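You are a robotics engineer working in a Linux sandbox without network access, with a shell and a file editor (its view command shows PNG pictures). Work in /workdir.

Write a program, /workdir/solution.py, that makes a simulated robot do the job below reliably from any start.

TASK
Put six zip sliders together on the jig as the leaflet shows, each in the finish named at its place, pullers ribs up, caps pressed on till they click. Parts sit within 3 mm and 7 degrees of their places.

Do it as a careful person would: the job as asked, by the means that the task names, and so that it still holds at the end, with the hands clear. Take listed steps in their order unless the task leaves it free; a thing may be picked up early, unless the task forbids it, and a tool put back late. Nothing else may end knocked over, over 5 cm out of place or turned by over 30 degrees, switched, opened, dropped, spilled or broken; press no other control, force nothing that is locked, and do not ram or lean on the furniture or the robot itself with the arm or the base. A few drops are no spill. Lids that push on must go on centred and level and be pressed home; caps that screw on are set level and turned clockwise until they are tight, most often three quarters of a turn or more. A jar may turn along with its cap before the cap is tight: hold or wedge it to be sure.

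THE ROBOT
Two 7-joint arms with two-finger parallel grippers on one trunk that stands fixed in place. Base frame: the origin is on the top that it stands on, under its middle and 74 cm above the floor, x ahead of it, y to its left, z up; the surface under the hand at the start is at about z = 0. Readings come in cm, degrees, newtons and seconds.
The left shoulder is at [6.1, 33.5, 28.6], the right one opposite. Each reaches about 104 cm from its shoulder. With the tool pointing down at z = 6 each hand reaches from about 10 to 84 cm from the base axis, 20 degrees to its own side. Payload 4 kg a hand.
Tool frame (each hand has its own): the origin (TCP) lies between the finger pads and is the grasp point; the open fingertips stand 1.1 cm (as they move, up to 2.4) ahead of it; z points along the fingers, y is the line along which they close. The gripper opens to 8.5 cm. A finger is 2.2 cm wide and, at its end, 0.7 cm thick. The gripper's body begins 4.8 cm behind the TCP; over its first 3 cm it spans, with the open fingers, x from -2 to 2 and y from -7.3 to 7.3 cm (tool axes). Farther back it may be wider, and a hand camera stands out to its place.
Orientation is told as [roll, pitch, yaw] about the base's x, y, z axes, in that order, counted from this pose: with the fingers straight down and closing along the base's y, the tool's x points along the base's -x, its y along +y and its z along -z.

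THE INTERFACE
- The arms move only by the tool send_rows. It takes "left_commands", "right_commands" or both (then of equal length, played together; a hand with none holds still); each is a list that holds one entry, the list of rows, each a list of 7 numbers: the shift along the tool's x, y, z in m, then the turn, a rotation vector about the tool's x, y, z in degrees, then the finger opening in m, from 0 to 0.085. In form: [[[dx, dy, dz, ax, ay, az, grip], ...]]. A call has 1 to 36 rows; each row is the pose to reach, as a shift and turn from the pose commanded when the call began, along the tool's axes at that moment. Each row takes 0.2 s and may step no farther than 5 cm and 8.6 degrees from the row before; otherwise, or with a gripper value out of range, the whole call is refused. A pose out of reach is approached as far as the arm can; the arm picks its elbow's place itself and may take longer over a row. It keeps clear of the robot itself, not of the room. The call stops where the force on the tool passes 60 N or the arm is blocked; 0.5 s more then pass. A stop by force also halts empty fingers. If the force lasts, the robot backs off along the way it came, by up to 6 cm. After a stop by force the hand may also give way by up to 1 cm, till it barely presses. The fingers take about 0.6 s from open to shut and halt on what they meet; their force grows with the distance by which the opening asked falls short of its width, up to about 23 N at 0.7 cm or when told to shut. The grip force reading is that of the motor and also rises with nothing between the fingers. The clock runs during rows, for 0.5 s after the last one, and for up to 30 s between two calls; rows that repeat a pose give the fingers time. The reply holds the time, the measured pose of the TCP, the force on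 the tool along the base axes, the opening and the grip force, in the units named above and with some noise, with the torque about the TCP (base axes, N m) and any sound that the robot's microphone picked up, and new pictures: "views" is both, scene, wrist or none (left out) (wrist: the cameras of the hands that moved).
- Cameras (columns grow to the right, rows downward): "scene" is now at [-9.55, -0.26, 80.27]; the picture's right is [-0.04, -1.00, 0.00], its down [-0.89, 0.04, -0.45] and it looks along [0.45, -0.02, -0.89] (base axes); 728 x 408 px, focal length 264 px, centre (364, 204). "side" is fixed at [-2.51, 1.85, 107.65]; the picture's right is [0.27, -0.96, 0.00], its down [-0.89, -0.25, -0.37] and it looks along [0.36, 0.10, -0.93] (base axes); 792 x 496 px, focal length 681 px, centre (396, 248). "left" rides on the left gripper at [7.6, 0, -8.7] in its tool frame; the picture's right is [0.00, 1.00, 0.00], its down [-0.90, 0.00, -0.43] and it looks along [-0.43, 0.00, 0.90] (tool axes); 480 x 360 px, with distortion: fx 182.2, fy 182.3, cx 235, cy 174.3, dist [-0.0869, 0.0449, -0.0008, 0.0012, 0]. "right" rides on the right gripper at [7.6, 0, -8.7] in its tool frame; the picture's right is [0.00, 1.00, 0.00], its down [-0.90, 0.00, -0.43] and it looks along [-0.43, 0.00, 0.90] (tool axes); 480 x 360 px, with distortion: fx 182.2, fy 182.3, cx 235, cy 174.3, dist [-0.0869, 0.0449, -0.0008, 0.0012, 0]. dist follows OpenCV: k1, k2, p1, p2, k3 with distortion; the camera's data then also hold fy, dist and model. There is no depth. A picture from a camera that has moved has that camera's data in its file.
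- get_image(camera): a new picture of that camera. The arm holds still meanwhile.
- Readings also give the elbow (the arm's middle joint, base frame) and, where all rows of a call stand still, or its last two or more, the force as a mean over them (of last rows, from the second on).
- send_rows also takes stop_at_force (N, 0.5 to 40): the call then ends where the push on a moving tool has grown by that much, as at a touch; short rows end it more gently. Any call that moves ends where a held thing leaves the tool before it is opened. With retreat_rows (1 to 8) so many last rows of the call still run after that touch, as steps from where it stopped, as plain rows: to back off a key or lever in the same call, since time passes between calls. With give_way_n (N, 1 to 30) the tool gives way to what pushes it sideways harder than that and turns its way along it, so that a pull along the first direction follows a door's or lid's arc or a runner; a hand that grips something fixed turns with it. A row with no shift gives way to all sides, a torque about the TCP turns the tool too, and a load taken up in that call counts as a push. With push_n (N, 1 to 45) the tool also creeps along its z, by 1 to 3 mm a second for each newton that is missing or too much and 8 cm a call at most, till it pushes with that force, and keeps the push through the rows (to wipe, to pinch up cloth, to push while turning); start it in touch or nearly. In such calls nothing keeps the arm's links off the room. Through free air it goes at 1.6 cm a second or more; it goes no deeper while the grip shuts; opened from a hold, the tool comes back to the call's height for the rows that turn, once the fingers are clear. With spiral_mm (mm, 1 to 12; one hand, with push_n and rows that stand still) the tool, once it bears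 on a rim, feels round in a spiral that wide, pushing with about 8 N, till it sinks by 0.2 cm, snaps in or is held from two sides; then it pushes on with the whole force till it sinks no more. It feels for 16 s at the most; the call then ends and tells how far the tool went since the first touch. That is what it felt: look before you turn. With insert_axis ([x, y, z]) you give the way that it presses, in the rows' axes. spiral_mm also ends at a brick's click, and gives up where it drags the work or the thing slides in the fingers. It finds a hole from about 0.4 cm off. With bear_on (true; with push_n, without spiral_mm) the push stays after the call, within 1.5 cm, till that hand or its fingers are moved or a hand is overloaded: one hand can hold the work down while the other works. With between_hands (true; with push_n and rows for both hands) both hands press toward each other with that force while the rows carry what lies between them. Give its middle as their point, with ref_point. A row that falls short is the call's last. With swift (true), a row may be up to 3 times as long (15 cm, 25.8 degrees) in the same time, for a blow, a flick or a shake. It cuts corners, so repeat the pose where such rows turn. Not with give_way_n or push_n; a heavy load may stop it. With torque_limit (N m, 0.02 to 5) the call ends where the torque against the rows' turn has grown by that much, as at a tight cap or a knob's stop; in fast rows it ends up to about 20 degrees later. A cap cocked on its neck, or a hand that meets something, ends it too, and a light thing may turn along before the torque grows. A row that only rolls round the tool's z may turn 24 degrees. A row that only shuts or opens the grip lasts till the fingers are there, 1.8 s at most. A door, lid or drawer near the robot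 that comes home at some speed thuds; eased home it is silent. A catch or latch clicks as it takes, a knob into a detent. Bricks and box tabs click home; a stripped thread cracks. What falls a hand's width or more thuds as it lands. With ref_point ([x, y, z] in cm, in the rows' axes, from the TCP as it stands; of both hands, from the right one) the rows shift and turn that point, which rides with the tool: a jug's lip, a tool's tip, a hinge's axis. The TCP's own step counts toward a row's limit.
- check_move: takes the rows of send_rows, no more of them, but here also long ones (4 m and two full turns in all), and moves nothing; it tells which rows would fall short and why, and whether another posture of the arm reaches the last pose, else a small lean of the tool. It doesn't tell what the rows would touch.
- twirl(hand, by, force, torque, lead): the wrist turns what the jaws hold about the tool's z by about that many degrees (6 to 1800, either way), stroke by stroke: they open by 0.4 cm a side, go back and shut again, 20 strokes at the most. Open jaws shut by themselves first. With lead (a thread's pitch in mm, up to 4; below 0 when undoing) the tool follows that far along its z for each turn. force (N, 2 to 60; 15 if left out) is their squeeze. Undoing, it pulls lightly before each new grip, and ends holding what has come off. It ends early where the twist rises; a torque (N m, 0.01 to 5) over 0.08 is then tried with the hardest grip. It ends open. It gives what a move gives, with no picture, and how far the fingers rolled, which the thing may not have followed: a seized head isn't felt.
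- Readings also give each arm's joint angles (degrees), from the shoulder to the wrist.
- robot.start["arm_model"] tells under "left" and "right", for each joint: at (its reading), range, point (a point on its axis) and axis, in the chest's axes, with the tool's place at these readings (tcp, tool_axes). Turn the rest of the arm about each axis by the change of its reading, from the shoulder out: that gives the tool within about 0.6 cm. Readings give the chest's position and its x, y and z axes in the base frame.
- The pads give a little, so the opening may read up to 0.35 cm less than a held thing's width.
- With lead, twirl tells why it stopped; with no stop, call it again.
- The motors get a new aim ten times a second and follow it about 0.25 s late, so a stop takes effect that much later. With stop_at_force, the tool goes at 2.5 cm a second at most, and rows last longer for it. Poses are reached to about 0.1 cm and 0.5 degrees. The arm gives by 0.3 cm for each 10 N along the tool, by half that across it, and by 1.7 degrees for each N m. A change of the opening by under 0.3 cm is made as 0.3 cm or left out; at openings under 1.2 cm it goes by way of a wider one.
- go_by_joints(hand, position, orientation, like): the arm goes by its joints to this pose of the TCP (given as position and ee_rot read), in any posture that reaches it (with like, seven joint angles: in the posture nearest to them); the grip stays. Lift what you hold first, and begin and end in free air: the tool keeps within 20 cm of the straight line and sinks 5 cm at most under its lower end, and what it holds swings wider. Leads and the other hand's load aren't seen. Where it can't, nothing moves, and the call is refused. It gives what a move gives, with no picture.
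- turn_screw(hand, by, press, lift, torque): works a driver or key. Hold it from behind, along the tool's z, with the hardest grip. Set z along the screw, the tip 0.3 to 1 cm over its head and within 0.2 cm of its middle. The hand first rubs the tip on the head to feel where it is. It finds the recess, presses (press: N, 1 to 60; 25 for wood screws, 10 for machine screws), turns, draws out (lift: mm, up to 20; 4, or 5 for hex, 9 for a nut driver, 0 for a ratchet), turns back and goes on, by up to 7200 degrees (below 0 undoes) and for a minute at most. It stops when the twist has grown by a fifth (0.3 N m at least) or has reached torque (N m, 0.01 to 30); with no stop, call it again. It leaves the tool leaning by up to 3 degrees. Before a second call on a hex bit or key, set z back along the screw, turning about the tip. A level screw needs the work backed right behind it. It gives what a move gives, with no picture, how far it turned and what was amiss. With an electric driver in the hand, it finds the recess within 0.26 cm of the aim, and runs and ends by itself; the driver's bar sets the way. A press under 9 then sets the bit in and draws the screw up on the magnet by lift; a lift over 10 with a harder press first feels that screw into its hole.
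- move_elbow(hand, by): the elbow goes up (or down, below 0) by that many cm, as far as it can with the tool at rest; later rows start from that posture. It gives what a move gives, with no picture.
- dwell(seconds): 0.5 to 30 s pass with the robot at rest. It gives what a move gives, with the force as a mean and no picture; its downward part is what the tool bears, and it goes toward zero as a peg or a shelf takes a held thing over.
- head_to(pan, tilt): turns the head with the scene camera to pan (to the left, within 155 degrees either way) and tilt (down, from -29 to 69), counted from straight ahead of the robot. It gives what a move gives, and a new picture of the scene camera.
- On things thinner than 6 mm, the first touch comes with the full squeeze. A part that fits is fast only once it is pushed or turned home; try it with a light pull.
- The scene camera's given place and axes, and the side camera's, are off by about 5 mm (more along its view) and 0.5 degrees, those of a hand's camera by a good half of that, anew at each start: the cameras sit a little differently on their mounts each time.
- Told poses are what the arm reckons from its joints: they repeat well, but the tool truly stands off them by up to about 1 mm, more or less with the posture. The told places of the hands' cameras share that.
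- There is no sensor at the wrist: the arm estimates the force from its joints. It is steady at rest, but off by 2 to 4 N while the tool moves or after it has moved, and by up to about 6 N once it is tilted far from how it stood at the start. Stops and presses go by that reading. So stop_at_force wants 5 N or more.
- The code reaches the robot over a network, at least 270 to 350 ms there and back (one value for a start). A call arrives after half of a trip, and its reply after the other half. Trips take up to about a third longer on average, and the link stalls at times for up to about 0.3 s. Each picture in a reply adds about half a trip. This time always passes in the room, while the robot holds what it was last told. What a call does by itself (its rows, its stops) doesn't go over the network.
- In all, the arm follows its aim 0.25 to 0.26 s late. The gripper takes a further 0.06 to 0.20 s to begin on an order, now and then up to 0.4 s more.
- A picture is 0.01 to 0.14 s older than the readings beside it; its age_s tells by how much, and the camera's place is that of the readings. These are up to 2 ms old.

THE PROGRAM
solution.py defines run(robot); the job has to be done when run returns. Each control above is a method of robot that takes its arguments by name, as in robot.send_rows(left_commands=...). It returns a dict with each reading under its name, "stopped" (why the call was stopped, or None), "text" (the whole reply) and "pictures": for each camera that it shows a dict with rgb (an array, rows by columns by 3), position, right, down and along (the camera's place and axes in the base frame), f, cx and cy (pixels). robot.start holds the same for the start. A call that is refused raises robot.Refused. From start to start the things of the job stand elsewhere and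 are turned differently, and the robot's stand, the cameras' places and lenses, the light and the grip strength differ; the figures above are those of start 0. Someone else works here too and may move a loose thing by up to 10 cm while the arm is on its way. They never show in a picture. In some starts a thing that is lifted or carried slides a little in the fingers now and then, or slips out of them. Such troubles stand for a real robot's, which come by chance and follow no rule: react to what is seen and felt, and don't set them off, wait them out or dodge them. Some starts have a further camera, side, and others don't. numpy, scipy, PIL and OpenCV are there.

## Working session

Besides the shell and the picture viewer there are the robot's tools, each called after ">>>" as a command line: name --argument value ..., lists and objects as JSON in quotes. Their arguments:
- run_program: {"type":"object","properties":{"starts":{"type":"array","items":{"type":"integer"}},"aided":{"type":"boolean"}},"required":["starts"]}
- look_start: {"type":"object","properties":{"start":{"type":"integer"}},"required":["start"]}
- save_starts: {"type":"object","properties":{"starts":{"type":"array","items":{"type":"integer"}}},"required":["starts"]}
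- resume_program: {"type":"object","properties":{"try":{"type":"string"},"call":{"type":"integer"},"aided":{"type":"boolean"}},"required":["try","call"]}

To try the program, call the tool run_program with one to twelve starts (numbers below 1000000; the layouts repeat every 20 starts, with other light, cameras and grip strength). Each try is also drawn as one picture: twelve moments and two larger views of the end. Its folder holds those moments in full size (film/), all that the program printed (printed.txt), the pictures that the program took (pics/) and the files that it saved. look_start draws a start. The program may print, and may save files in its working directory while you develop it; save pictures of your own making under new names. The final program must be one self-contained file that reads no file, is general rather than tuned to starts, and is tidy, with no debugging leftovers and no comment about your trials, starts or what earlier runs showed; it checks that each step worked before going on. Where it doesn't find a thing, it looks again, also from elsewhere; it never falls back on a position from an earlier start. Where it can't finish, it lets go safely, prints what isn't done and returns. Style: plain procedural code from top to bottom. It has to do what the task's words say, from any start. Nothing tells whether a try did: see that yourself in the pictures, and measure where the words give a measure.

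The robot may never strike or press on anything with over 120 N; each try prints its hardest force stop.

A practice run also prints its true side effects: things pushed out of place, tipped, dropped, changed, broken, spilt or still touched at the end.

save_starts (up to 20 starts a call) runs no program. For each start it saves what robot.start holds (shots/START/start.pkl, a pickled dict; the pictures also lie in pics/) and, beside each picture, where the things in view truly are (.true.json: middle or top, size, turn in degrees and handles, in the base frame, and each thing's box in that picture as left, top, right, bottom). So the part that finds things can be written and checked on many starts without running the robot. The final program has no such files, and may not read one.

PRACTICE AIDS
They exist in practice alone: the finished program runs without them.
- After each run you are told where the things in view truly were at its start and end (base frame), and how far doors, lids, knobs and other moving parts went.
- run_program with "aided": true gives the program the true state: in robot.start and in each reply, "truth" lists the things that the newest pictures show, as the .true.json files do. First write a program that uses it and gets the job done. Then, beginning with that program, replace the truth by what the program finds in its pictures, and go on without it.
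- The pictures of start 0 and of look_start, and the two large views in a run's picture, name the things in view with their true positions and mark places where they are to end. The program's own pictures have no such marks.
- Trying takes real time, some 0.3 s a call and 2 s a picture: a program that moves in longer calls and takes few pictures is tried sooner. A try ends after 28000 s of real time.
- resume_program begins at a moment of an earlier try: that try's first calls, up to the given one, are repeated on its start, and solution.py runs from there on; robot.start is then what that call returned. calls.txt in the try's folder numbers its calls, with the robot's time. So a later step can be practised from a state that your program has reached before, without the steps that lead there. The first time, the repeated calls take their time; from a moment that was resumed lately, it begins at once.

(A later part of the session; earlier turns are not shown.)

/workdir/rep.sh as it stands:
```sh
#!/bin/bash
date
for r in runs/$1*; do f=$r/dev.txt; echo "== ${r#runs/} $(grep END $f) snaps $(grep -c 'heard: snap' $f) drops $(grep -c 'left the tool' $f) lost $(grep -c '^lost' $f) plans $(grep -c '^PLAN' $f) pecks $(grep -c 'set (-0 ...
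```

>>> run_program --starts '[200,205,207,209,210,212,214,215,216,219,221,237]'

```text
start 200: the program ran to its end; ended at 1868 s after 711 calls; force stops 0; side effects: none; picture: runs/036_start200/film.png
truly, at the start (base frame, cm): gold slider body middle [51.5, 31.7, 1.3], turned 59.0 degrees; gold slider puller middle [44.5, 11.2, 1.9], turned -93.0 degrees; black slider body middle [31.9, 42.3, 0.8], turned 123.0 degrees; black slider puller middle [44.5, -9.6, 1.9], turned -92.0 degrees; silver slider body middle [45.3, 35.2, 1.7], turned -96.0 degrees; silver slider puller middle [44.5, 16.6, 1.9], turned -88.0 degrees; black slider body middle [44.9, 27.1, 1.7], turned -39.0 degrees; black slider puller middle [44.5, 6.1, 1.9], turned -89.0 degrees; silver slider body middle [22.2, 34.7, 1.7], turned 118.0 degrees; silver slider puller middle [44.5, -4.2, 1.9], turned -87.0 degrees; gold slider body middle [39.6, 41.1, 0.8], turned -130.0 degrees; gold slider puller middle [44.5, 0.9, 1.9], turned -91.0 degrees; gold slider cap middle [43.6, -21.4, 1.3], turned -47.0 degrees; black slider cap middle [25.3, -28.1, 1.3], turned -160.0 degrees; silver slider cap middle [41.8, -30.6, 0.4], turned 96.0 degrees; black slider cap middle [39.8, -22.0, 1.3], turned -3.0 degrees
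truly, at the end (base frame, cm): gold slider body middle [31.1, 17.6, 2.7], turned -91.0 degrees; gold slider puller middle [33.7, -10.4, 3.2], turned -90.0 degrees; black slider body middle [31.1, 0.8, 2.7], turned -90.0 degrees; black slider puller middle [33.7, 0.8, 3.2], turned -90.0 degrees; silver slider body middle [31.1, 6.3, 2.7], turned -89.0 degrees; silver slider puller middle [33.7, -4.8, 3.2], turned -89.0 degrees; black slider body middle [31.1, 11.9, 2.7], turned -90.0 degrees; black slider puller middle [33.8, 11.9, 3.2], turned -89.0 degrees; silver slider body middle [31.1, -4.9, 2.7], turned -90.0 degrees; silver slider puller middle [33.7, 6.4, 3.2], turned -89.0 degrees; gold slider body middle [31.1, -10.5, 2.7], turned -90.0 degrees; gold slider puller middle [33.5, 17.6, 3.2], turned -90.0 degrees; gold slider cap middle [30.8, 17.6, 3.4], turned -91.0 degrees; black slider cap middle [30.8, 0.8, 3.4], turned 88.0 degrees; silver slider cap middle [30.8, -4.9, 3.4], turned -90.0 degrees; black slider cap middle [30.8, 11.9, 3.4], turned -90.0 degrees

start 205: the program ran to its end; ended at 1578 s after 618 calls; force stops 0; side effects: none; picture: runs/036_start205/film.png
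truly, at the start (base frame, cm): gold slider body middle [18.9, 29.2, 1.7], turned -162.0 degrees; gold slider puller middle [39.5, 16.2, 1.9], turned -93.0 degrees; black slider body middle [26.7, 46.9, 0.8], turned 1.0 degrees; black slider puller middle [39.5, -4.6, 1.9], turned -92.0 degrees; silver slider body middle [18.9, 43.1, 0.8], turned -73.0 degrees; silver slider puller middle [39.5, 21.6, 1.9], turned -88.0 degrees; black slider body middle [37.0, 31.1, 1.7], turned -92.0 degrees; black slider puller middle [39.5, 11.1, 1.9], turned -89.0 degrees; silver slider body middle [42.5, 38.3, 1.7], turned 4.0 degrees; silver slider puller middle [39.5, 0.8, 1.9], turned -87.0 degrees; gold slider body middle [34.4, 45.6, 0.8], turned 47.0 degrees; gold slider puller middle [39.5, 5.9, 1.9], turned -91.0 degrees; gold slider cap middle [32.6, -14.5, 1.3], turned 128.0 degrees; black slider cap middle [14.9, -24.9, 0.5], turned 14.0 degrees; silver slider cap middle [29.5, -20.3, 1.3], turned -93.0 degrees; black slider cap middle [26.9, -15.5, 1.3], turned 52.0 degrees
truly, at the end (base frame, cm): gold slider body middle [26.1, 22.5, 2.7], turned -90.0 degrees; gold slider puller middle [28.6, 22.6, 3.2], turned -90.0 degrees; black slider body middle [26.1, 5.8, 2.7], turned -90.0 degrees; black slider puller middle [28.7, 5.7, 3.2], turned -90.0 degrees; silver slider body middle [26.1, 0.1, 2.7], turned -89.0 degrees; silver slider puller middle [28.7, 0.2, 3.2], turned -90.0 degrees; black slider body middle [26.0, 16.9, 2.7], turned -89.0 degrees; black slider puller middle [28.7, 17.0, 3.2], turned -90.0 degrees; silver slider body middle [26.1, 11.3, 2.7], turned -90.0 degrees; silver slider puller middle [28.7, 11.3, 3.2], turned -90.0 degrees;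 gold slider body middle [26.1, -5.5, 2.7], turned -91.0 degrees; gold slider puller middle [28.7, -5.5, 3.2], turned -90.0 degrees; gold slider cap middle [25.8, 22.5, 3.4], turned 90.0 degrees; black slider cap middle [25.8, 5.8, 3.4], turned 90.0 degrees; silver slider cap middle [25.8, 11.3, 3.4], turned -90.0 degrees; black slider cap middle [25.8, 16.9, 3.4], turned -89.0 degrees

start 207: the program ran to its end; ended at 1407 s after 596 calls; force stops 0; side effects: none; picture: runs/036_start207/film.png
truly, at the start (base frame, cm): gold slider body middle [34.5, 16.1, 1.7], turned -78.0 degrees; gold slider puller middle [44.5, 1.2, 1.9], turned -93.0 degrees; black slider body middle [33.9, 23.9, 1.7], turned -29.0 degrees; black slider puller middle [44.5, -19.6, 1.9], turned -92.0 degrees; silver slider body middle [44.4, 25.8, 1.7], turned 103.0 degrees; silver slider puller middle [44.5, 6.6, 1.9], turned -88.0 degrees; black slider body middle [49.4, 17.8, 1.7], turned 156.0 degrees; black slider puller middle [44.5, -3.8, 1.9], turned -89.0 degrees; silver slider body middle [20.5, 15.1, 1.6], turned -47.0 degrees; silver slider puller middle [44.5, -14.1, 1.9], turned -87.0 degrees; gold slider body middle [25.7, 32.6, 0.8], turned 55.0 degrees; gold slider puller middle [44.5, -9.1, 1.9], turned -91.0 degrees; gold slider cap middle [45.3, -31.2, 1.3], turned -101.0 degrees; black slider cap middle [29.4, -43.7, 0.4], turned 55.0 degrees; silver slider cap middle [37.5, -35.0, 1.3], turned -179.0 degrees; black slider cap middle [35.7, -31.6, 1.3], turned 89.0 degrees
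truly, at the end (base frame, cm): gold slider body middle [31.1, 7.5, 2.7], turned -89.0 degrees; gold slider puller middle [33.7, 7.6, 3.2], turned -90.0 degrees; black slider body middle [31.1, 1.9, 2.7], turned -89.0 degrees; black slider puller middle [33.5, -9.3, 3.2], turned -90.0 degrees; silver slider body middle [31.1, -3.6, 2.7], turned -90.0 degrees; silver slider puller middle [33.7, -3.6, 3.2], turned -90.0 degrees; black slider body middle [31.1, -9.3, 2.7], turned -90.0 degrees; black slider puller middle [33.7, 2.0, 3.2], turned -90.0 degrees; silver slider body middle [31.1, -14.8, 2.7], turned -90.0 degrees; silver slider puller middle [33.7, -14.8, 3.2], turned -90.0 degrees; gold slider body middle [31.1, -20.4, 2.7], turned -90.0 degrees; gold slider puller middle [33.6, -20.4, 3.2], turned -90.0 degrees; gold slider cap middle [30.8, 7.5, 3.4], turned 91.0 degrees; black slider cap middle [30.8, -9.3, 3.4], turned 90.0 degrees; silver slider cap middle [30.8, -3.6, 3.4], turned 90.0 degrees; black slider cap middle [30.8, 1.9, 3.4], turned 91.0 degrees

start 209: the program ran to its end; ended at 1614 s after 607 calls; force stops 0; side effects: none; picture: runs/036_start209/film.png
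truly, at the start (base frame, cm): gold slider body middle [29.5, 21.1, 1.7], turned -78.0 degrees; gold slider puller middle [39.5, 6.2, 1.9], turned -93.0 degrees; black slider body middle [26.6, 37.3, 0.8], turned 172.0 degrees; black slider puller middle [39.5, -14.6, 1.9], turned -92.0 degrees; silver slider body middle [43.1, 22.2, 1.7], turned -168.0 degrees; silver slider puller middle [39.5, 11.6, 1.9], turned -88.0 degrees; black slider body middle [14.2, 18.1, 1.1], turned 88.0 degrees; black slider puller middle [39.5, 1.2, 1.9], turned -89.0 degrees; silver slider body middle [20.9, 20.3, 1.7], turned -132.0 degrees; silver slider puller middle [39.5, -9.1, 1.9], turned -87.0 degrees; gold slider body middle [30.0, 32.2, 1.5], turned -6.0 degrees; gold slider puller middle [39.5, -4.1, 1.9], turned -91.0 degrees; gold slider cap middle [37.0, -24.1, 1.3], turned -83.0 degrees; black slider cap middle [14.8, -30.6, 0.5], turned 26.0 degrees; silver slider cap middle [30.9, -26.2, 1.3], turned 15.0 degrees; black slider cap middle [26.0, -21.2, 1.3], turned -176.0 degrees
truly, at the end (base frame, cm): gold slider body middle [26.1, 12.5, 2.7], turned -90.0 degrees; gold slider puller middle [28.8, -15.5, 3.2], turned -89.0 degrees; black slider body middle [26.1, 6.9, 2.7], turned -90.0 degrees; black slider puller middle [28.7, 7.0, 3.2], turned -90.0 degrees; silver slider body middle [26.1, -9.9, 2.7], turned -90.0 degrees; silver slider puller middle [28.7, -9.9, 3.2], turned -90.0 degrees; black slider body middle [26.1, -4.3, 2.7], turned -90.0 degrees; black slider puller middle [28.7, -4.3, 3.2], turned -90.0 degrees; silver slider body middle [26.1, 1.3, 2.7], turned -90.0 degrees; silver slider puller middle [28.7, 1.3, 3.2], turned -89.0 degrees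; gold slider body middle [26.1, -15.5, 2.7], turned -90.0 degrees; gold slider puller middle [28.6, 12.6, 3.2], turned -90.0 degrees; gold slider cap middle [25.8, 12.5, 3.4], turned 90.0 degrees; black slider cap middle [25.8, -4.3, 3.4], turned 90.0 degrees; silver slider cap middle [25.8, -9.9, 3.4], turned -90.0 degrees; black slider cap middle [25.8, 6.9, 3.4], turned 88.0 degrees

start 210: the program ran to its end; ended at 1395 s after 552 calls; force stops 0; side effects: none; picture: runs/036_start210/film.png
truly, at the start (base frame, cm): gold slider body middle [20.9, 22.9, 0.8], turned -69.0 degrees; gold slider puller middle [44.5, -3.8, 1.9], turned -93.0 degrees; black slider body middle [31.6, 17.3, 1.7], turned -136.0 degrees; black slider puller middle [44.5, -24.6, 1.9], turned -92.0 degrees; silver slider body middle [34.4, 11.3, 1.7], turned -42.0 degrees; silver slider puller middle [44.5, 1.6, 1.9], turned -88.0 degrees; black slider body middle [43.1, 19.5, 1.7], turned -151.0 degrees; black slider puller middle [44.5, -8.8, 1.9], turned -89.0 degrees; silver slider body middle [49.0, 18.4, 1.7], turned 139.0 degrees; silver slider puller middle [44.5, -19.1, 1.9], turned -87.0 degrees; gold slider body middle [30.5, 26.2, 0.8], turned -57.0 degrees; gold slider puller middle [44.5, -14.1, 1.9], turned -91.0 degrees; gold slider cap middle [42.0, -34.1, 1.3], turned -83.0 degrees; black slider cap middle [21.5, -38.0, 1.3], turned -71.0 degrees; silver slider cap middle [32.4, -38.3, 1.3], turned -175.0 degrees; black slider cap middle [34.5, -34.1, 1.3], turned -79.0 degrees
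truly, at the end (base frame, cm): gold slider body middle [31.1, -25.5, 2.7], turned -90.0 degrees; gold slider puller middle [33.7, 2.6, 3.2], turned -90.0 degrees; black slider body middle [31.1, -3.1, 2.7], turned -90.0 degrees; black slider puller middle [33.7, -14.3, 3.2], turned -90.0 degrees; silver slider body middle [31.1, -8.7, 2.7], turned -90.0 degrees; silver slider puller middle [33.5, -8.7, 3.2], turned -90.0 degrees; black slider body middle [31.1, -14.3, 2.7], turned -90.0 degrees; black slider puller middle [33.7, -3.0, 3.2], turned -90.0 degrees; silver slider body middle [31.1, -19.8, 2.7], turned -90.0 degrees; silver slider puller middle [33.8, -19.9, 3.2], turned -90.0 degrees; gold slider body middle [31.0, 2.6, 2.7], turned -92.0 degrees; gold slider puller middle [33.7, -25.4, 3.2], turned -90.0 degrees; gold slider cap middle [30.8, -25.5, 3.4], turned -91.0 degrees; black slider cap middle [30.8, -14.3, 3.4], turned -90.0 degrees; silver slider cap middle [30.8, -8.7, 3.4], turned 90.0 degrees; black slider cap middle [30.8, -3.1, 3.4], turned -91.0 degrees

start 212: the program ran to its end; ended at 1570 s after 655 calls; force stops 0; side effects: none; picture: runs/036_start212/film.png
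truly, at the start (base frame, cm): gold slider body middle [19.7, 5.1, 1.4], turned -125.0 degrees; gold slider puller middle [44.5, 11.2, 1.9], turned -93.0 degrees; black slider body middle [29.3, 41.9, 0.8], turned 116.0 degrees; black slider puller middle [44.5, -9.6, 1.9], turned -92.0 degrees; silver slider body middle [46.3, 30.1, 1.7], turned 10.0 degrees; silver slider puller middle [44.5, 16.6, 1.9], turned -88.0 degrees; black slider body middle [27.4, 26.0, 1.7], turned 117.0 degrees; black slider puller middle [44.5, 6.2, 1.9], turned -89.0 degrees; silver slider body middle [19.7, 12.3, 0.8], turned -171.0 degrees; silver slider puller middle [44.5, -4.1, 1.9], turned -87.0 degrees; gold slider body middle [35.0, 42.4, 0.8], turned 115.0 degrees; gold slider puller middle [44.5, 0.9, 1.9], turned -91.0 degrees; gold slider cap middle [40.8, -20.7, 1.3], turned -156.0 degrees; black slider cap middle [30.0, -26.8, 1.3], turned -153.0 degrees; silver slider cap middle [34.7, -30.6, 0.4], turned -6.0 degrees; black slider cap middle [35.9, -21.5, 1.3], turned -65.0 degrees
truly, at the end (base frame, cm): gold slider body middle [31.1, 17.6, 2.7], turned -91.0 degrees; gold slider puller middle [33.7, 17.6, 3.2], turned -90.0 degrees; black slider body middle [31.1, 0.8, 2.7], turned -90.0 degrees; black slider puller middle [33.7, 0.8, 3.2], turned -90.0 degrees; silver slider body middle [31.1, 6.4, 2.7], turned -90.0 degrees; silver slider puller middle [33.7, 6.4, 3.2], turned -90.0 degrees; black slider body middle [31.1, 12.0, 2.7], turned -90.0 degrees; black slider puller middle [33.7, 12.0, 3.2], turned -90.0 degrees; silver slider body middle [31.1, -4.8, 2.7], turned -90.0 degrees; silver slider puller middle [33.8, -4.8, 3.2], turned -90.0 degrees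; gold slider body middle [31.1, -10.4, 2.7], turned -90.0 degrees; gold slider puller middle [33.8, -10.4, 3.2], turned -90.0 degrees; gold slider cap middle [30.8, 17.6, 3.4], turned 89.0 degrees; black slider cap middle [30.8, 0.8, 3.4], turned 89.0 degrees; silver slider cap middle [30.9, 6.4, 3.6], turned -90.0 degrees; black slider cap middle [30.9, 12.0, 3.4], turned -90.0 degrees

start 214: the program ran to its end; ended at 1403 s after 562 calls; force stops 0; side effects: none; picture: runs/036_start214/film.png
truly, at the start (base frame, cm): gold slider body middle [23.0, 29.2, 1.7], turned -20.0 degrees; gold slider puller middle [44.5, 11.2, 1.9], turned -93.0 degrees; black slider body middle [40.3, 41.7, 0.8], turned -91.0 degrees; black slider puller middle [44.5, -9.6, 1.9], turned -92.0 degrees; silver slider body middle [33.5, 26.9, 1.7], turned 9.0 degrees; silver slider puller middle [44.5, 16.6, 1.9], turned -88.0 degrees; black slider body middle [40.8, 30.4, 1.7], turned 133.0 degrees; black slider puller middle [44.5, 6.2, 1.9], turned -89.0 degrees; silver slider body middle [48.2, 33.5, 1.7], turned 50.0 degrees; silver slider puller middle [44.5, -4.1, 1.9], turned -87.0 degrees; gold slider body middle [28.1, 39.3, 0.8], turned -46.0 degrees; gold slider puller middle [44.5, 0.9, 1.9], turned -91.0 degrees; gold slider cap middle [43.8, -20.4, 1.3], turned 95.0 degrees; black slider cap middle [21.6, -22.8, 1.3], turned 91.0 degrees; silver slider cap middle [32.5, -26.1, 1.3], turned 82.0 degrees; black slider cap middle [29.6, -17.1, 1.3], turned 132.0 degrees
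truly, at the end (base frame, cm): gold slider body middle [31.1, 17.5, 2.7], turned -90.0 degrees; gold slider puller middle [33.8, 17.5, 3.2], turned -90.0 degrees; black slider body middle [31.1, 11.9, 2.7], turned -90.0 degrees; black slider puller middle [33.6, 0.7, 3.2], turned -90.0 degrees; silver slider body middle [31.1, 6.3, 2.7], turned -90.0 degrees; silver slider puller middle [33.6, 6.3, 3.2], turned -91.0 degrees; black slider body middle [31.1, 0.7, 2.7], turned -90.0 degrees; black slider puller middle [33.7, 12.0, 3.2], turned -90.0 degrees; silver slider body middle [31.1, -4.8, 2.7], turned -90.0 degrees; silver slider puller middle [33.7, -4.8, 3.2], turned -90.0 degrees; gold slider body middle [31.1, -10.5, 2.7], turned -91.0 degrees; gold slider puller middle [33.6, -10.5, 3.2], turned -90.0 degrees; gold slider cap middle [30.8, -10.5, 3.4], turned -90.0 degrees; black slider cap middle [30.8, 0.7, 3.4], turned -90.0 degrees; silver slider cap middle [30.8, 6.3, 3.4], turned 90.0 degrees; black slider cap middle [30.8, 11.9, 3.4], turned 90.0 degrees

start 215: the program ran to its end; ended at 1374 s after 555 calls; force stops 0; side effects: none; picture: runs/036_start215/film.png
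truly, at the start (base frame, cm): gold slider body middle [47.4, 16.5, 1.7], turned 79.0 degrees; gold slider puller middle [44.5, 1.2, 1.9], turned -93.0 degrees; black slider body middle [32.4, 23.0, 1.7], turned -20.0 degrees; black slider puller middle [44.5, -19.6, 1.9], turned -92.0 degrees; silver slider body middle [50.0, 23.5, 1.7], turned -91.0 degrees; silver slider puller middle [44.5, 6.6, 1.9], turned -88.0 degrees; black slider body middle [25.3, 13.9, 1.7], turned 106.0 degrees; black slider puller middle [44.5, -3.9, 1.9], turned -89.0 degrees; silver slider body middle [19.6, 12.3, 1.3], turned 20.0 degrees; silver slider puller middle [44.5, -14.2, 1.9], turned -87.0 degrees; gold slider body middle [39.4, 31.3, 0.8], turned -176.0 degrees; gold slider puller middle [44.5, -9.1, 1.9], turned -91.0 degrees; gold slider cap middle [38.9, -31.3, 1.3], turned -133.0 degrees; black slider cap middle [20.7, -34.0, 1.0], turned -130.0 degrees; silver slider cap middle [35.9, -36.5, 1.3], turned 112.0 degrees; black slider cap middle [34.8, -30.3, 1.3], turned -44.0 degrees
truly, at the end (base frame, cm): gold slider body middle [31.1, -20.5, 2.7], turned -90.0 degrees; gold slider puller middle [33.7, 7.5, 3.2], turned -91.0 degrees; black slider body middle [31.1, 1.9, 2.7], turned -89.0 degrees; black slider puller middle [33.7, -9.3, 3.2], turned -90.0 degrees; silver slider body middle [31.1, -3.7, 2.7], turned -90.0 degrees; silver slider puller middle [33.7, -14.9, 3.2], turned -90.0 degrees; black slider body middle [31.1, -9.3, 2.7], turned -90.0 degrees; black slider puller middle [33.7, 1.9, 3.2], turned -89.0 degrees; silver slider body middle [31.1, -14.9, 2.7], turned -90.0 degrees; silver slider puller middle [33.7, -3.7, 3.2], turned -90.0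 degrees; gold slider body middle [31.1, 7.5, 2.7], turned -91.0 degrees; gold slider puller middle [33.7, -20.5, 3.2], turned -90.0 degrees; gold slider cap middle [30.8, -20.5, 3.4], turned 90.0 degrees; black slider cap middle [30.8, -9.3, 3.4], turned -90.0 degrees; silver slider cap middle [30.8, -3.7, 3.4], turned 89.0 degrees; black slider cap middle [30.8, 1.9, 3.4], turned -89.0 degrees

start 216: the program ran to its end; ended at 1412 s after 578 calls; force stops 0; side effects: none; picture: runs/036_start216/film.png
truly, at the start (base frame, cm): gold slider body middle [46.9, 36.0, 1.7], turned 81.0 degrees; gold slider puller middle [44.5, 11.2, 1.9], turned -93.0 degrees; black slider body middle [25.7, 40.8, 0.8], turned 7.0 degrees; black slider puller middle [44.5, -9.6, 1.9], turned -92.0 degrees; silver slider body middle [26.1, 24.8, 1.7], turned -58.0 degrees; silver slider puller middle [44.5, 16.6, 1.9], turned -88.0 degrees; black slider body middle [19.6, 22.3, 1.4], turned 71.0 degrees; black slider puller middle [44.5, 6.1, 1.9], turned -89.0 degrees; silver slider body middle [43.1, 26.4, 1.7], turned 11.0 degrees; silver slider puller middle [44.5, -4.2, 1.9], turned -87.0 degrees; gold slider body middle [34.8, 34.3, 1.7], turned 80.0 degrees; gold slider puller middle [44.5, 0.9, 1.9], turned -91.0 degrees; gold slider cap middle [44.8, -21.3, 1.3], turned 111.0 degrees; black slider cap middle [26.5, -32.7, 0.4], turned 39.0 degrees; silver slider cap middle [34.9, -28.3, 1.3], turned 53.0 degrees; black slider cap middle [34.5, -19.1, 1.3], turned -79.0 degrees
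truly, at the end (base frame, cm): gold slider body middle [31.0, -10.4, 2.7], turned -91.0 degrees; gold slider puller middle [33.7, 17.5, 3.2], turned -90.0 degrees; black slider body middle [31.1, 0.7, 2.7], turned -90.0 degrees; black slider puller middle [33.7, 0.7, 3.2], turned -90.0 degrees; silver slider body middle [31.1, 6.3, 2.7], turned -90.0 degrees; silver slider puller middle [33.7, 6.3, 3.2], turned -90.0 degrees; black slider body middle [31.1, 11.9, 2.7], turned -90.0 degrees; black slider puller middle [33.6, 11.9, 3.2], turned -90.0 degrees; silver slider body middle [31.1, -4.9, 2.7], turned -90.0 degrees; silver slider puller middle [33.7, -4.9, 3.2], turned -90.0 degrees; gold slider body middle [31.1, 17.5, 2.7], turned -90.0 degrees; gold slider puller middle [33.7, -10.5, 3.2], turned -91.0 degrees; gold slider cap middle [30.8, 17.5, 3.4], turned 89.0 degrees; black slider cap middle [30.8, 0.7, 3.4], turned 91.0 degrees; silver slider cap middle [30.8, -4.9, 3.4], turned -90.0 degrees; black slider cap middle [30.8, 11.9, 3.4], turned -90.0 degrees

start 219: the program ran to its end; ended at 1865 s after 676 calls; force stops 0; side effects: none; picture: runs/036_start219/film.png
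truly, at the start (base frame, cm): gold slider body middle [35.4, 18.1, 1.7], turned 58.0 degrees; gold slider puller middle [44.5, 1.2, 1.9], turned -93.0 degrees; black slider body middle [34.1, 32.7, 0.8], turned -116.0 degrees; black slider puller middle [44.5, -19.6, 1.9], turned -92.0 degrees; silver slider body middle [46.8, 16.4, 1.7], turned 151.0 degrees; silver slider puller middle [44.5, 6.6, 1.9], turned -88.0 degrees; black slider body middle [43.0, 23.6, 1.7], turned -141.0 degrees; black slider puller middle [44.5, -3.8, 1.9], turned -89.0 degrees; silver slider body middle [23.2, 27.3, 1.3], turned -88.0 degrees; silver slider puller middle [44.5, -14.1, 1.9], turned -87.0 degrees; gold slider body middle [27.4, 32.2, 0.8], turned 54.0 degrees; gold slider puller middle [44.5, -9.1, 1.9], turned -91.0 degrees; gold slider cap middle [42.0, -29.1, 1.3], turned -83.0 degrees; black slider cap middle [22.8, -44.9, 0.4], turned -132.0 degrees; silver slider cap middle [35.6, -40.1, 1.0], turned 8.0 degrees; black slider cap middle [34.5, -29.1, 1.3], turned -79.0 degrees
truly, at the end (base frame, cm): gold slider body middle [31.1, 7.5, 2.7], turned -90.0 degrees; gold slider puller middle [33.7, 7.6, 3.2], turned -89.0 degrees; black slider body middle [31.1, -9.3, 2.7], turned -90.0 degrees; black slider puller middle [33.7, -9.3, 3.2], turned -90.0 degrees; silver slider body middle [31.1, -3.7, 2.7], turned -90.0 degrees; silver slider puller middle [33.7, -3.7, 3.2], turned -90.0 degrees; black slider body middle [31.1, 1.9, 2.7], turned -90.0 degrees; black slider puller middle [33.7, 2.0, 3.2], turned -90.0 degrees; silver slider body middle [31.1, -14.9, 2.7], turned -90.0 degrees; silver slider puller middle [33.7, -14.9, 3.2], turned -89.0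 degrees; gold slider body middle [31.1, -20.5, 2.7], turned -90.0 degrees; gold slider puller middle [33.7, -20.5, 3.2], turned -90.0 degrees; gold slider cap middle [30.8, 7.5, 3.4], turned 90.0 degrees; black slider cap middle [30.8, -9.3, 3.4], turned -90.0 degrees; silver slider cap middle [30.8, -14.9, 3.4], turned 90.0 degrees; black slider cap middle [30.8, 1.9, 3.4], turned -90.0 degrees

start 221: the program ran to its end; ended at 1410 s after 557 calls; force stops 0; side effects: none; picture: runs/036_start221/film.png
truly, at the start (base frame, cm): gold slider body middle [18.6, 29.1, 1.7], turned 82.0 degrees; gold slider puller middle [39.5, 6.2, 1.9], turned -93.0 degrees; black slider body middle [29.0, 37.6, 0.8], turned -144.0 degrees; black slider puller middle [39.5, -14.6, 1.9], turned -92.0 degrees; silver slider body middle [22.3, 22.4, 1.7], turned -179.0 degrees; silver slider puller middle [39.5, 11.6, 1.9], turned -88.0 degrees; black slider body middle [38.4, 32.2, 1.5], turned 118.0 degrees; black slider puller middle [39.5, 1.2, 1.9], turned -89.0 degrees; silver slider body middle [26.6, 22.7, 1.7], turned 177.0 degrees; silver slider puller middle [39.5, -9.1, 1.9], turned -87.0 degrees; gold slider body middle [31.8, 28.5, 1.7], turned -105.0 degrees; gold slider puller middle [39.5, -4.1, 1.9], turned -91.0 degrees; gold slider cap middle [37.0, -24.1, 1.3], turned -83.0 degrees; black slider cap middle [15.0, -34.5, 0.4], turned -22.0 degrees; silver slider cap middle [30.1, -32.0, 1.3], turned 73.0 degrees; black slider cap middle [29.5, -24.1, 1.3], turned -79.0 degrees
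truly, at the end (base frame, cm): gold slider body middle [26.1, -15.5, 2.7], turned -90.0 degrees; gold slider puller middle [28.7, -15.5, 3.2], turned -89.0 degrees; black slider body middle [26.0, 6.9, 2.7], turned -89.0 degrees; black slider puller middle [28.7, -4.3, 3.2], turned -90.0 degrees; silver slider body middle [26.1, 1.3, 2.7], turned -90.0 degrees; silver slider puller middle [28.6, 1.3, 3.2], turned -90.0 degrees; black slider body middle [26.1, -4.3, 2.7], turned -90.0 degrees; black slider puller middle [28.7, 6.9, 3.2], turned -89.0 degrees; silver slider body middle [26.1, -9.9, 2.7], turned -90.0 degrees; silver slider puller middle [28.7, -9.9, 3.2], turned -90.0 degrees; gold slider body middle [26.1, 12.5, 2.7], turned -90.0 degrees; gold slider puller middle [28.8, 12.5, 3.2], turned -90.0 degrees; gold slider cap middle [25.8, -15.5, 3.4], turned 90.0 degrees; black slider cap middle [25.8, -4.3, 3.4], turned 90.0 degrees; silver slider cap middle [25.8, -9.9, 3.4], turned -90.0 degrees; black slider cap middle [25.8, 6.9, 3.4], turned -89.0 degrees

start 237: the program ran to its end; ended at 1325 s after 537 calls; force stops 0; side effects: none; picture: runs/036_start237/film.png
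truly, at the start (base frame, cm): gold slider body middle [47.9, 27.6, 1.4], turned 43.0 degrees; gold slider puller middle [44.5, 1.2, 1.9], turned -93.0 degrees; black slider body middle [27.5, 31.9, 0.8], turned 132.0 degrees; black slider puller middle [44.5, -19.6, 1.9], turned -92.0 degrees; silver slider body middle [19.5, 4.1, 1.3], turned -154.0 degrees; silver slider puller middle [44.5, 6.6, 1.9], turned -88.0 degrees; black slider body middle [44.6, 17.8, 1.7], turned -134.0 degrees; black slider puller middle [44.5, -3.8, 1.9], turned -89.0 degrees; silver slider body middle [21.5, 15.1, 1.7], turned -34.0 degrees; silver slider puller middle [44.5, -14.1, 1.9], turned -87.0 degrees; gold slider body middle [40.2, 32.2, 0.8], turned -68.0 degrees; gold slider puller middle [44.5, -9.1, 1.9], turned -91.0 degrees; gold slider cap middle [38.3, -29.3, 1.3], turned -173.0 degrees; black slider cap middle [23.5, -36.5, 1.3], turned 68.0 degrees; silver slider cap middle [34.5, -35.3, 1.3], turned -93.0 degrees; black slider cap middle [29.9, -26.0, 1.3], turned 102.0 degrees
truly, at the end (base frame, cm): gold slider body middle [31.1, -20.5, 2.7], turned -90.0 degrees; gold slider puller middle [33.6, 7.5, 3.2], turned -90.0 degrees; black slider body middle [31.1, -9.3, 2.7], turned -90.0 degrees; black slider puller middle [33.6, -9.3, 3.2], turned -90.0 degrees; silver slider body middle [31.1, -14.9, 2.7], turned -90.0 degrees; silver slider puller middle [33.6, -14.9, 3.2], turned -89.0 degrees; black slider body middle [31.1, 1.9, 2.7], turned -90.0 degrees; black slider puller middle [33.7, 1.9, 3.2], turned -90.0 degrees; silver slider body middle [31.1, -3.7, 2.7], turned -90.0 degrees; silver slider puller middle [33.7, -3.7, 3.2], turned -90.0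 degrees; gold slider body middle [31.1, 7.5, 2.7], turned -89.0 degrees; gold slider puller middle [33.7, -20.5, 3.2], turned -90.0 degrees; gold slider cap middle [30.8, 7.5, 3.4], turned 93.0 degrees; black slider cap middle [30.8, -9.3, 3.4], turned 90.0 degrees; silver slider cap middle [30.8, -14.9, 3.4], turned 90.0 degrees; black slider cap middle [30.8, 1.9, 3.4], turned 90.0 degrees
```

```bash
cd /workdir; ./rep.sh 036 | grep -v "by joints\|force on"; awk '/PLAN.* 1 black cap/{p=1} p' runs/036_start212/dev.txt | cut -c1-150 | head -120
```

```text
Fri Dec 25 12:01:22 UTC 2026
== 036_start200 END t 1864.2 calls 710 pictures 232 cpu 145 MB 382 snaps 6 drops 0 lost 0 plans 35 pecks 0 nudges 6
  unpressed p196 [31.2, -10.6] gold cap [31.08, -10.62, 3.6] y177 t13 LEAN s2.3 tr1.3 [0.6, 0.51, 0.56] [1.6, -0.4] 
== 036_start205 END t 1573.7 calls 617 pictures 208 cpu 69 MB 342 snaps 6 drops 1 lost 1 plans 31 pecks 0 nudges 6
== 036_start207 END t 1404.6 calls 595 pictures 182 cpu 77 MB 408 snaps 6 drops 0 lost 1 plans 27 pecks 1 nudges 6
== 036_start209 END t 1601.4 calls 604 pictures 208 cpu 95 MB 377 snaps 6 drops 0 lost 0 plans 30 pecks 0 nudges 6
== 036_start210 END t 1391.9 calls 551 pictures 193 cpu 88 MB 345 snaps 6 drops 0 lost 0 plans 26 pecks 0 nudges 6
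== 036_start212 END t 1567.0 calls 654 pictures 213 cpu 82 MB 382 snaps 8 drops 0 lost 0 plans 27 pecks 1 nudges 6
  pull 0.30: 0.03 c182 [30.77, 17.54, 5.86] F [0.6, 3.9, -2.4] w 0.93 
  pull 0.30: 0.08 c550 [30.76, 6.38, 5.91] F [-0.3, -0.3, -4.6] w 0.93 
== 036_start214 END t 1395.8 calls 560 pictures 179 cpu 81 MB 343 snaps 6 drops 1 lost 1 plans 29 pecks 0 nudges 6
== 036_start215 END t 1370.2 calls 554 pictures 186 cpu 79 MB 409 snaps 6 drops 1 lost 2 plans 29 pecks 0 nudges 6
== 036_start216 END t 1409.2 calls 577 pictures 196 cpu 100 MB 348 snaps 6 drops 2 lost 2 plans 30 pecks 0 nudges 6
== 036_start219 END t 1861.3 calls 675 pictures 298 cpu 150 MB 393 snaps 6 drops 0 lost 0 plans 27 pecks 0 nudges 6
== 036_start221 END t 1406.7 calls 556 pictures 177 cpu 99 MB 347 snaps 6 drops 0 lost 0 plans 29 pecks 0 nudges 6
== 036_start237 END t 1321.7 calls 536 pictures 169 cpu 65 MB 343 snaps 6 drops 0 lost 0 plans 26 pecks 0 nudges 6
PLAN t1082 c424 1 black cap [35.85, -21.5, 1.3] y24 t0 right w0.9 o2.5 cost 0.2 lean 0 FIT
  holder [0.03 0.09 0.  ] [0.29 0.57 0.32]
  seat p167 body [-0.05, -0.09, -0.0] [-0.0, -0.0, 0.5] s3.2 [0.6, 0.48, 0.55] 
  seat p167 puller [0.06, -0.04, 0.05] [-0.3, 1.7, -0.6] s5.6 [0.58, 0.41, 0.36] 
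  check 0.11 [0.66]
  shut c433 [35.88, -21.47, 3.51] F [0.1, -0.7, -0.8] w 0.93 
  set (0, 0) 0.48 c440 [30.78, 11.87, 6.09] F [-1.4, 0.2, 7.1] w 0.93 
  set (0.2, 0) 0.59 c444 [30.99, 11.87, 6.2] F [-0.9, -1.7, 9.6] w 0.93 
  set (-0.2, 0) 0.16 c448 [30.63, 11.95, 5.77] F [-0.5, 0.2, 2.3] w 0.93 
  press 0.10: 0.21 c453 [30.79, 11.93, 6.42] F [-0.6, -0.2, 6.1] w 0.0 
  press 0.45: 0.20 c454 [30.81, 11.96, 6.39] F [-1.5, -2.2, 13.3] w 0.0 
  !! call 455 ['heard: snap']
  press 0.70: 0.13 c455 [30.79, 11.95, 6.31] F [-2.2, -3.3, 15.6] w 0.0 SNAP
  nudged -4.20 c458 [28.6, 11.91, 5.63] F [-3.8, 0.1, 2.4] w 0.0 
PLAN t1154 c459 2 silver cap [34.68, -30.64, 0.4] y84 t0 right w0.9 o2.5 cost 11.1 lean 0 stop [27.17, 6.29, 2.34] y-0 t0
  check 0.01 [0.6]
  shut c463 [34.61, -31.56, 2.6] F [-0.3, 0.2, -0.3] w 0.93 
  put down c467 [26.33, 6.32, 4.54] F [0.8, 0.7, 0.2] w 0.93 
  again p172 [27.2, 6.3] silver cap [27.3, 6.3, 2.31] y-0 t0 flat s2.7 tr1.5 [0.45, 0.47, 0.56] [0.0, 0.3] 
PLAN t1187 c472 2 silver cap [27.3, 6.3, 2.31] y-0 t0 right w0.9 o2.5 cost 0.4 lean 0 FIT
  holder [ 0.03 -0.04  0.  ] [0.33 0.37 0.52]
  seat p175 body [-0.06, 0.07, 0.0] [-0.0, 0.0, -3.8] s3.8 [0.69, 0.5, 0.7] 
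  seat p175 puller [0.0, 0.04, 0.06] [-0.8, 1.1, 0.6] s8.6 [0.65, 0.52, 0.61] 
  check 0.04 [0.47]
  shut c479 [27.32, 6.38, 4.49] F [0.0, 1.1, 0.7] w 0.93 
  set (0, 0) 0.51 c485 [30.75, 6.39, 6.09] F [-0.2, -1.0, 8.9] w 0.93 
  set (0.2, 0) 0.59 c489 [30.93, 6.38, 6.17] F [-2.3, -1.0, 10.4] w 0.93 
  set (-0.2, 0) 0.59 c493 [30.59, 6.45, 6.17] F [-1.7, -2.2, 10.9] w 0.93 
  set (0, 0.15) 0.56 c497 [30.76, 6.48, 6.14] F [-1.5, -2.8, 10.8] w 0.93 
  set (0, -0.15) 0.60 c501 [30.76, 6.19, 6.18] F [-1.4, -1.8, 10.9] w 0.93 
  set (0.42, 0) 0.60 c505 [31.19, 6.29, 6.18] F [-1.5, -1.7, 10.1] w 0.93 
  set (-0.42, 0) 0.58 c509 [30.37, 6.45, 6.16] F [-1.5, -2.7, 12.9] w 0.93 
  put down c512 [27.17, 6.57, 4.48] F [0.4, 0.7, 1.0] w 0.93 
  again p179 [27.2, 6.6] silver cap [27.09, 6.53, 2.31] y175 t0 flat s2.7 tr1.5 [0.34, 0.53, 0.53] [0.0, 0.3] 
PLAN t1264 c517 2 silver cap [27.09, 6.53, 2.31] y175 t0 right w0.9 o2.5 cost 1.7 lean 0 FIT
  holder [ 0.01 -0.03 -0.  ] [0.35 0.33 0.46]
  seat p182 body [-0.06, 0.15, 0.0] [-0.0, 0.0, -0.4] s3.6 [0.62, 0.62, 0.64] 
  seat p182 puller [0.01, 0.01, 0.07] [-0.9, 1.2, 1.3] s8.0 [0.63, 0.51, 0.61] 
  check 0.04 [0.36]
  again p186 [27.1, 6.5] silver cap [27.17, 6.6, 2.31] y-4 t0 flat s2.6 tr1.4 [0.49, 0.48, 0.41] [0.0, 0.3] 
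PLAN t1290 c525 2 silver cap [27.17, 6.6, 2.31] y-4 t0 right w0.9 o2.5 cost 0.5 lean 0 FIT
  check 0.02 [0.47]
  shut c529 [27.16, 6.61, 4.52] F [0.5, 0.6, 0.1] w 0.93 
  set (0, 0) 0.14 c535 [30.71, 6.4, 5.75] F [-0.8, 0.9, 3.9] w 0.93 
  press 0.10: 0.18 c540 [30.75, 6.38, 6.39] F [-1.0, -1.3, 6.8] w 0.0 
  press 0.45: 0.17 c541 [30.77, 6.4, 6.36] F [-1.9, -3.0, 12.8] w 0.0 
  !! call 542 ['heard: snap']
  press 0.70: 0.11 c542 [30.76, 6.37, 6.29] F [-2.8, -4.4, 17.7] w 0.0 SNAP
  press 0.95: 0.12 c543 [30.76, 6.37, 6.28] F [-3.5, -5.4, 21.8] w 0.0 
  press 1.20: 0.13 c544 [30.76, 6.37, 6.28] F [-4.2, -6.6, 25.9] w 0.0 
  press 1.50: 0.13 c545 [30.76, 6.38, 6.27] F [-5.2, -8.2, 32.0] w 0.0 
  pull 0.30: 0.08 c550 [30.76, 6.38, 5.91] F [-0.3, -0.3, -4.6] w 0.93 
  pull 0.45: 0.11 c551 [30.75, 6.41, 5.94] F [0.2, 2.2, -11.0] w 0.93 
  pull 0.60: 0.14 c552 [30.73, 6.39, 5.97] F [0.2, 2.4, -14.8] w 0.93 
  !! call 553 ['heard: pop']
  pull 0.75: 0.64 c553 [30.73, 6.32, 6.47] F [1.1, 0.7, -0.3] w 0.93 
  !! call 555 ['heard: snap']
  press 0.10: 0.22 c558 [30.81, 6.43, 6.43] F [-0.6, -1.4, 5.9] w 0.0 
  press 0.45: 0.23 c559 [30.81, 6.45, 6.42] F [-1.5, -3.0, 11.7] w 0.0 
  press 0.70: 0.22 c560 [30.82, 6.46, 6.4] F [-2.4, -4.7, 17.8] w 0.0 
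  press 0.95: 0.24 c561 [30.83, 6.47, 6.4] F [-3.1, -5.8, 21.9] w 0.0 
  press 1.20: 0.24 c562 [30.85, 6.47, 6.39] F [-3.8, -6.0, 27.4] w 0.0 
  press 1.50: 0.24 c563 [30.85, 6.48, 6.38] F [-4.8, -7.5, 33.4] w 0.0 
  nudged -4.12 c566 [28.66, 6.39, 5.73] F [-1.9, -0.2, 0.4] w 0.0 
PLAN t1366 c567 3 black cap [29.99, -26.79, 1.28] y116 t0 right w0.9 o2.5 cost 2.9 lean 0 FIT
  holder [ 0.02 -0.    0.  ] [0.36 0.38 0.38]
  seat p190 body [0.0, 0.14, 0.0] [-0.0, -0.0, 0.6] s3.4 [0.43, 0.52, 0.51] 
  seat p190 puller [0.02, 0.05, 0.0] [0.2, 0.8, 1.0] s5.8 [0.58, 0.53, 0.47] 
  check 0.09 [0.77]
  shut c574 [30.09, -26.81, 3.53] F [0.7, 0.4, -0.1] w 0.93 
  set (0, 0) 0.45 c581 [30.72, 0.87, 6.1] F [-2.2, -2.1, 7.7] w 0.93 
  press 0.10: 0.21 c586 [30.78, 0.84, 6.42] F [-1.1, -0.9, 6.4] w 0.0 
  press 0.45: 0.20 c587 [30.79, 0.86, 6.39] F [-2.1, -2.1, 12.7] w 0.0 
  !! call 588 ['heard: snap']
  press 0.70: 0.12 c588 [30.78, 0.84, 6.3] F [-2.7, -3.8, 16.6] w 0.0 SNAP
  nudged -4.16 c591 [28.62, 0.87, 5.69] F [-2.8, -0.5, 2.1] w 0.0 
  examine p204 [38.4, -16.9] silver cap [38.84, -16.67, 1.31] y35 t0 flat s2.4 tr1.3 [0.42, 0.5, 0.53] [0.0, 0.4] 
PLAN t1467 c607 4 silver cap [38.84, -16.67, 1.31] y35 t0 right w0.9 o2.5 cost 0.1 lean 0 FIT
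  holder [ 0.04  0.03 -0.  ] [0.36 0.43 0.43]
  seat p207 body [-0.07, 0.1, 0.0] [-0.0, 0.0, -0.3] s4.1 [0.58, 0.55, 0.58] 
  seat p207 puller [0.1, 0.03, 0.06] [-0.7, 1.5, 1.0] s8.8 [0.63, 0.59, 0.62] 
  check 0.01 [0.48]
  shut c614 [38.78, -16.71, 3.47] F [1.1, 0.2, 0.4] w 0.93 
  set (0, 0) 0.47 c620 [30.69, -4.79, 6.03] F [-0.5, -1.5, 9.9] w 0.93 
  press 0.10: 0.18 c625 [30.77, -4.7, 6.39] F [1.5, 0.7, 6.1] w 0.0 
  !! call 626 ['heard: snap']
  press 0.45: 0.08 c626 [30.82, -4.68, 6.27] F [-0.4, -0.7, 11.4] w 0.0 SNAP
  nudged -4.16 c629 [28.64, -4.8, 5.73] F [-2.9, -0.8, 1.2] w 0.0 
PLAN t1515 c630 5 gold cap [38.95, -28.22, 1.31] y105 t0 right w0.9 o2.5 cost 1.0 lean 0 FIT
  holder [0.04 0.13 0.  ] [0.16 0.12 0.27]
  seat p211 body [-0.05, 0.06, 0.0] [0.0, -0.0, 1.4] s5.6 [0.49, 0.78, 0.85] 
  seat p211 puller [0.11, -0.06, 0.05] [-1.0, 1.3, -0.0] s8.2 [0.75, 0.78, 0.52] 
  check 0.04 [0.73]
  shut c637 [38.93, -28.19, 3.53] F [0.7, 1.1, 0.2] w 0.93 
  set (0, 0) 0.35 c644 [30.79, -10.33, 5.97] F [-1.6, -1.0, 10.7] w 0.93 
  press 0.10: 0.15 c649 [30.79, -10.24, 6.36] F [-0.4, 1.2, 7.5] w 0.0 
  !! call 650 ['heard: snap']
  press 0.45: 0.06 c650 [30.8, -10.25, 6.25] F [-1.4, 0.6, 12.9] w 0.0 SNAP
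  nudged -4.18 c653 [28.62, -10.31, 5.67] F [-2.7, 0.5, -0.5] w 0.0 
END t 1567.0 calls 654 pictures 213 cpu 82 MB 382
```

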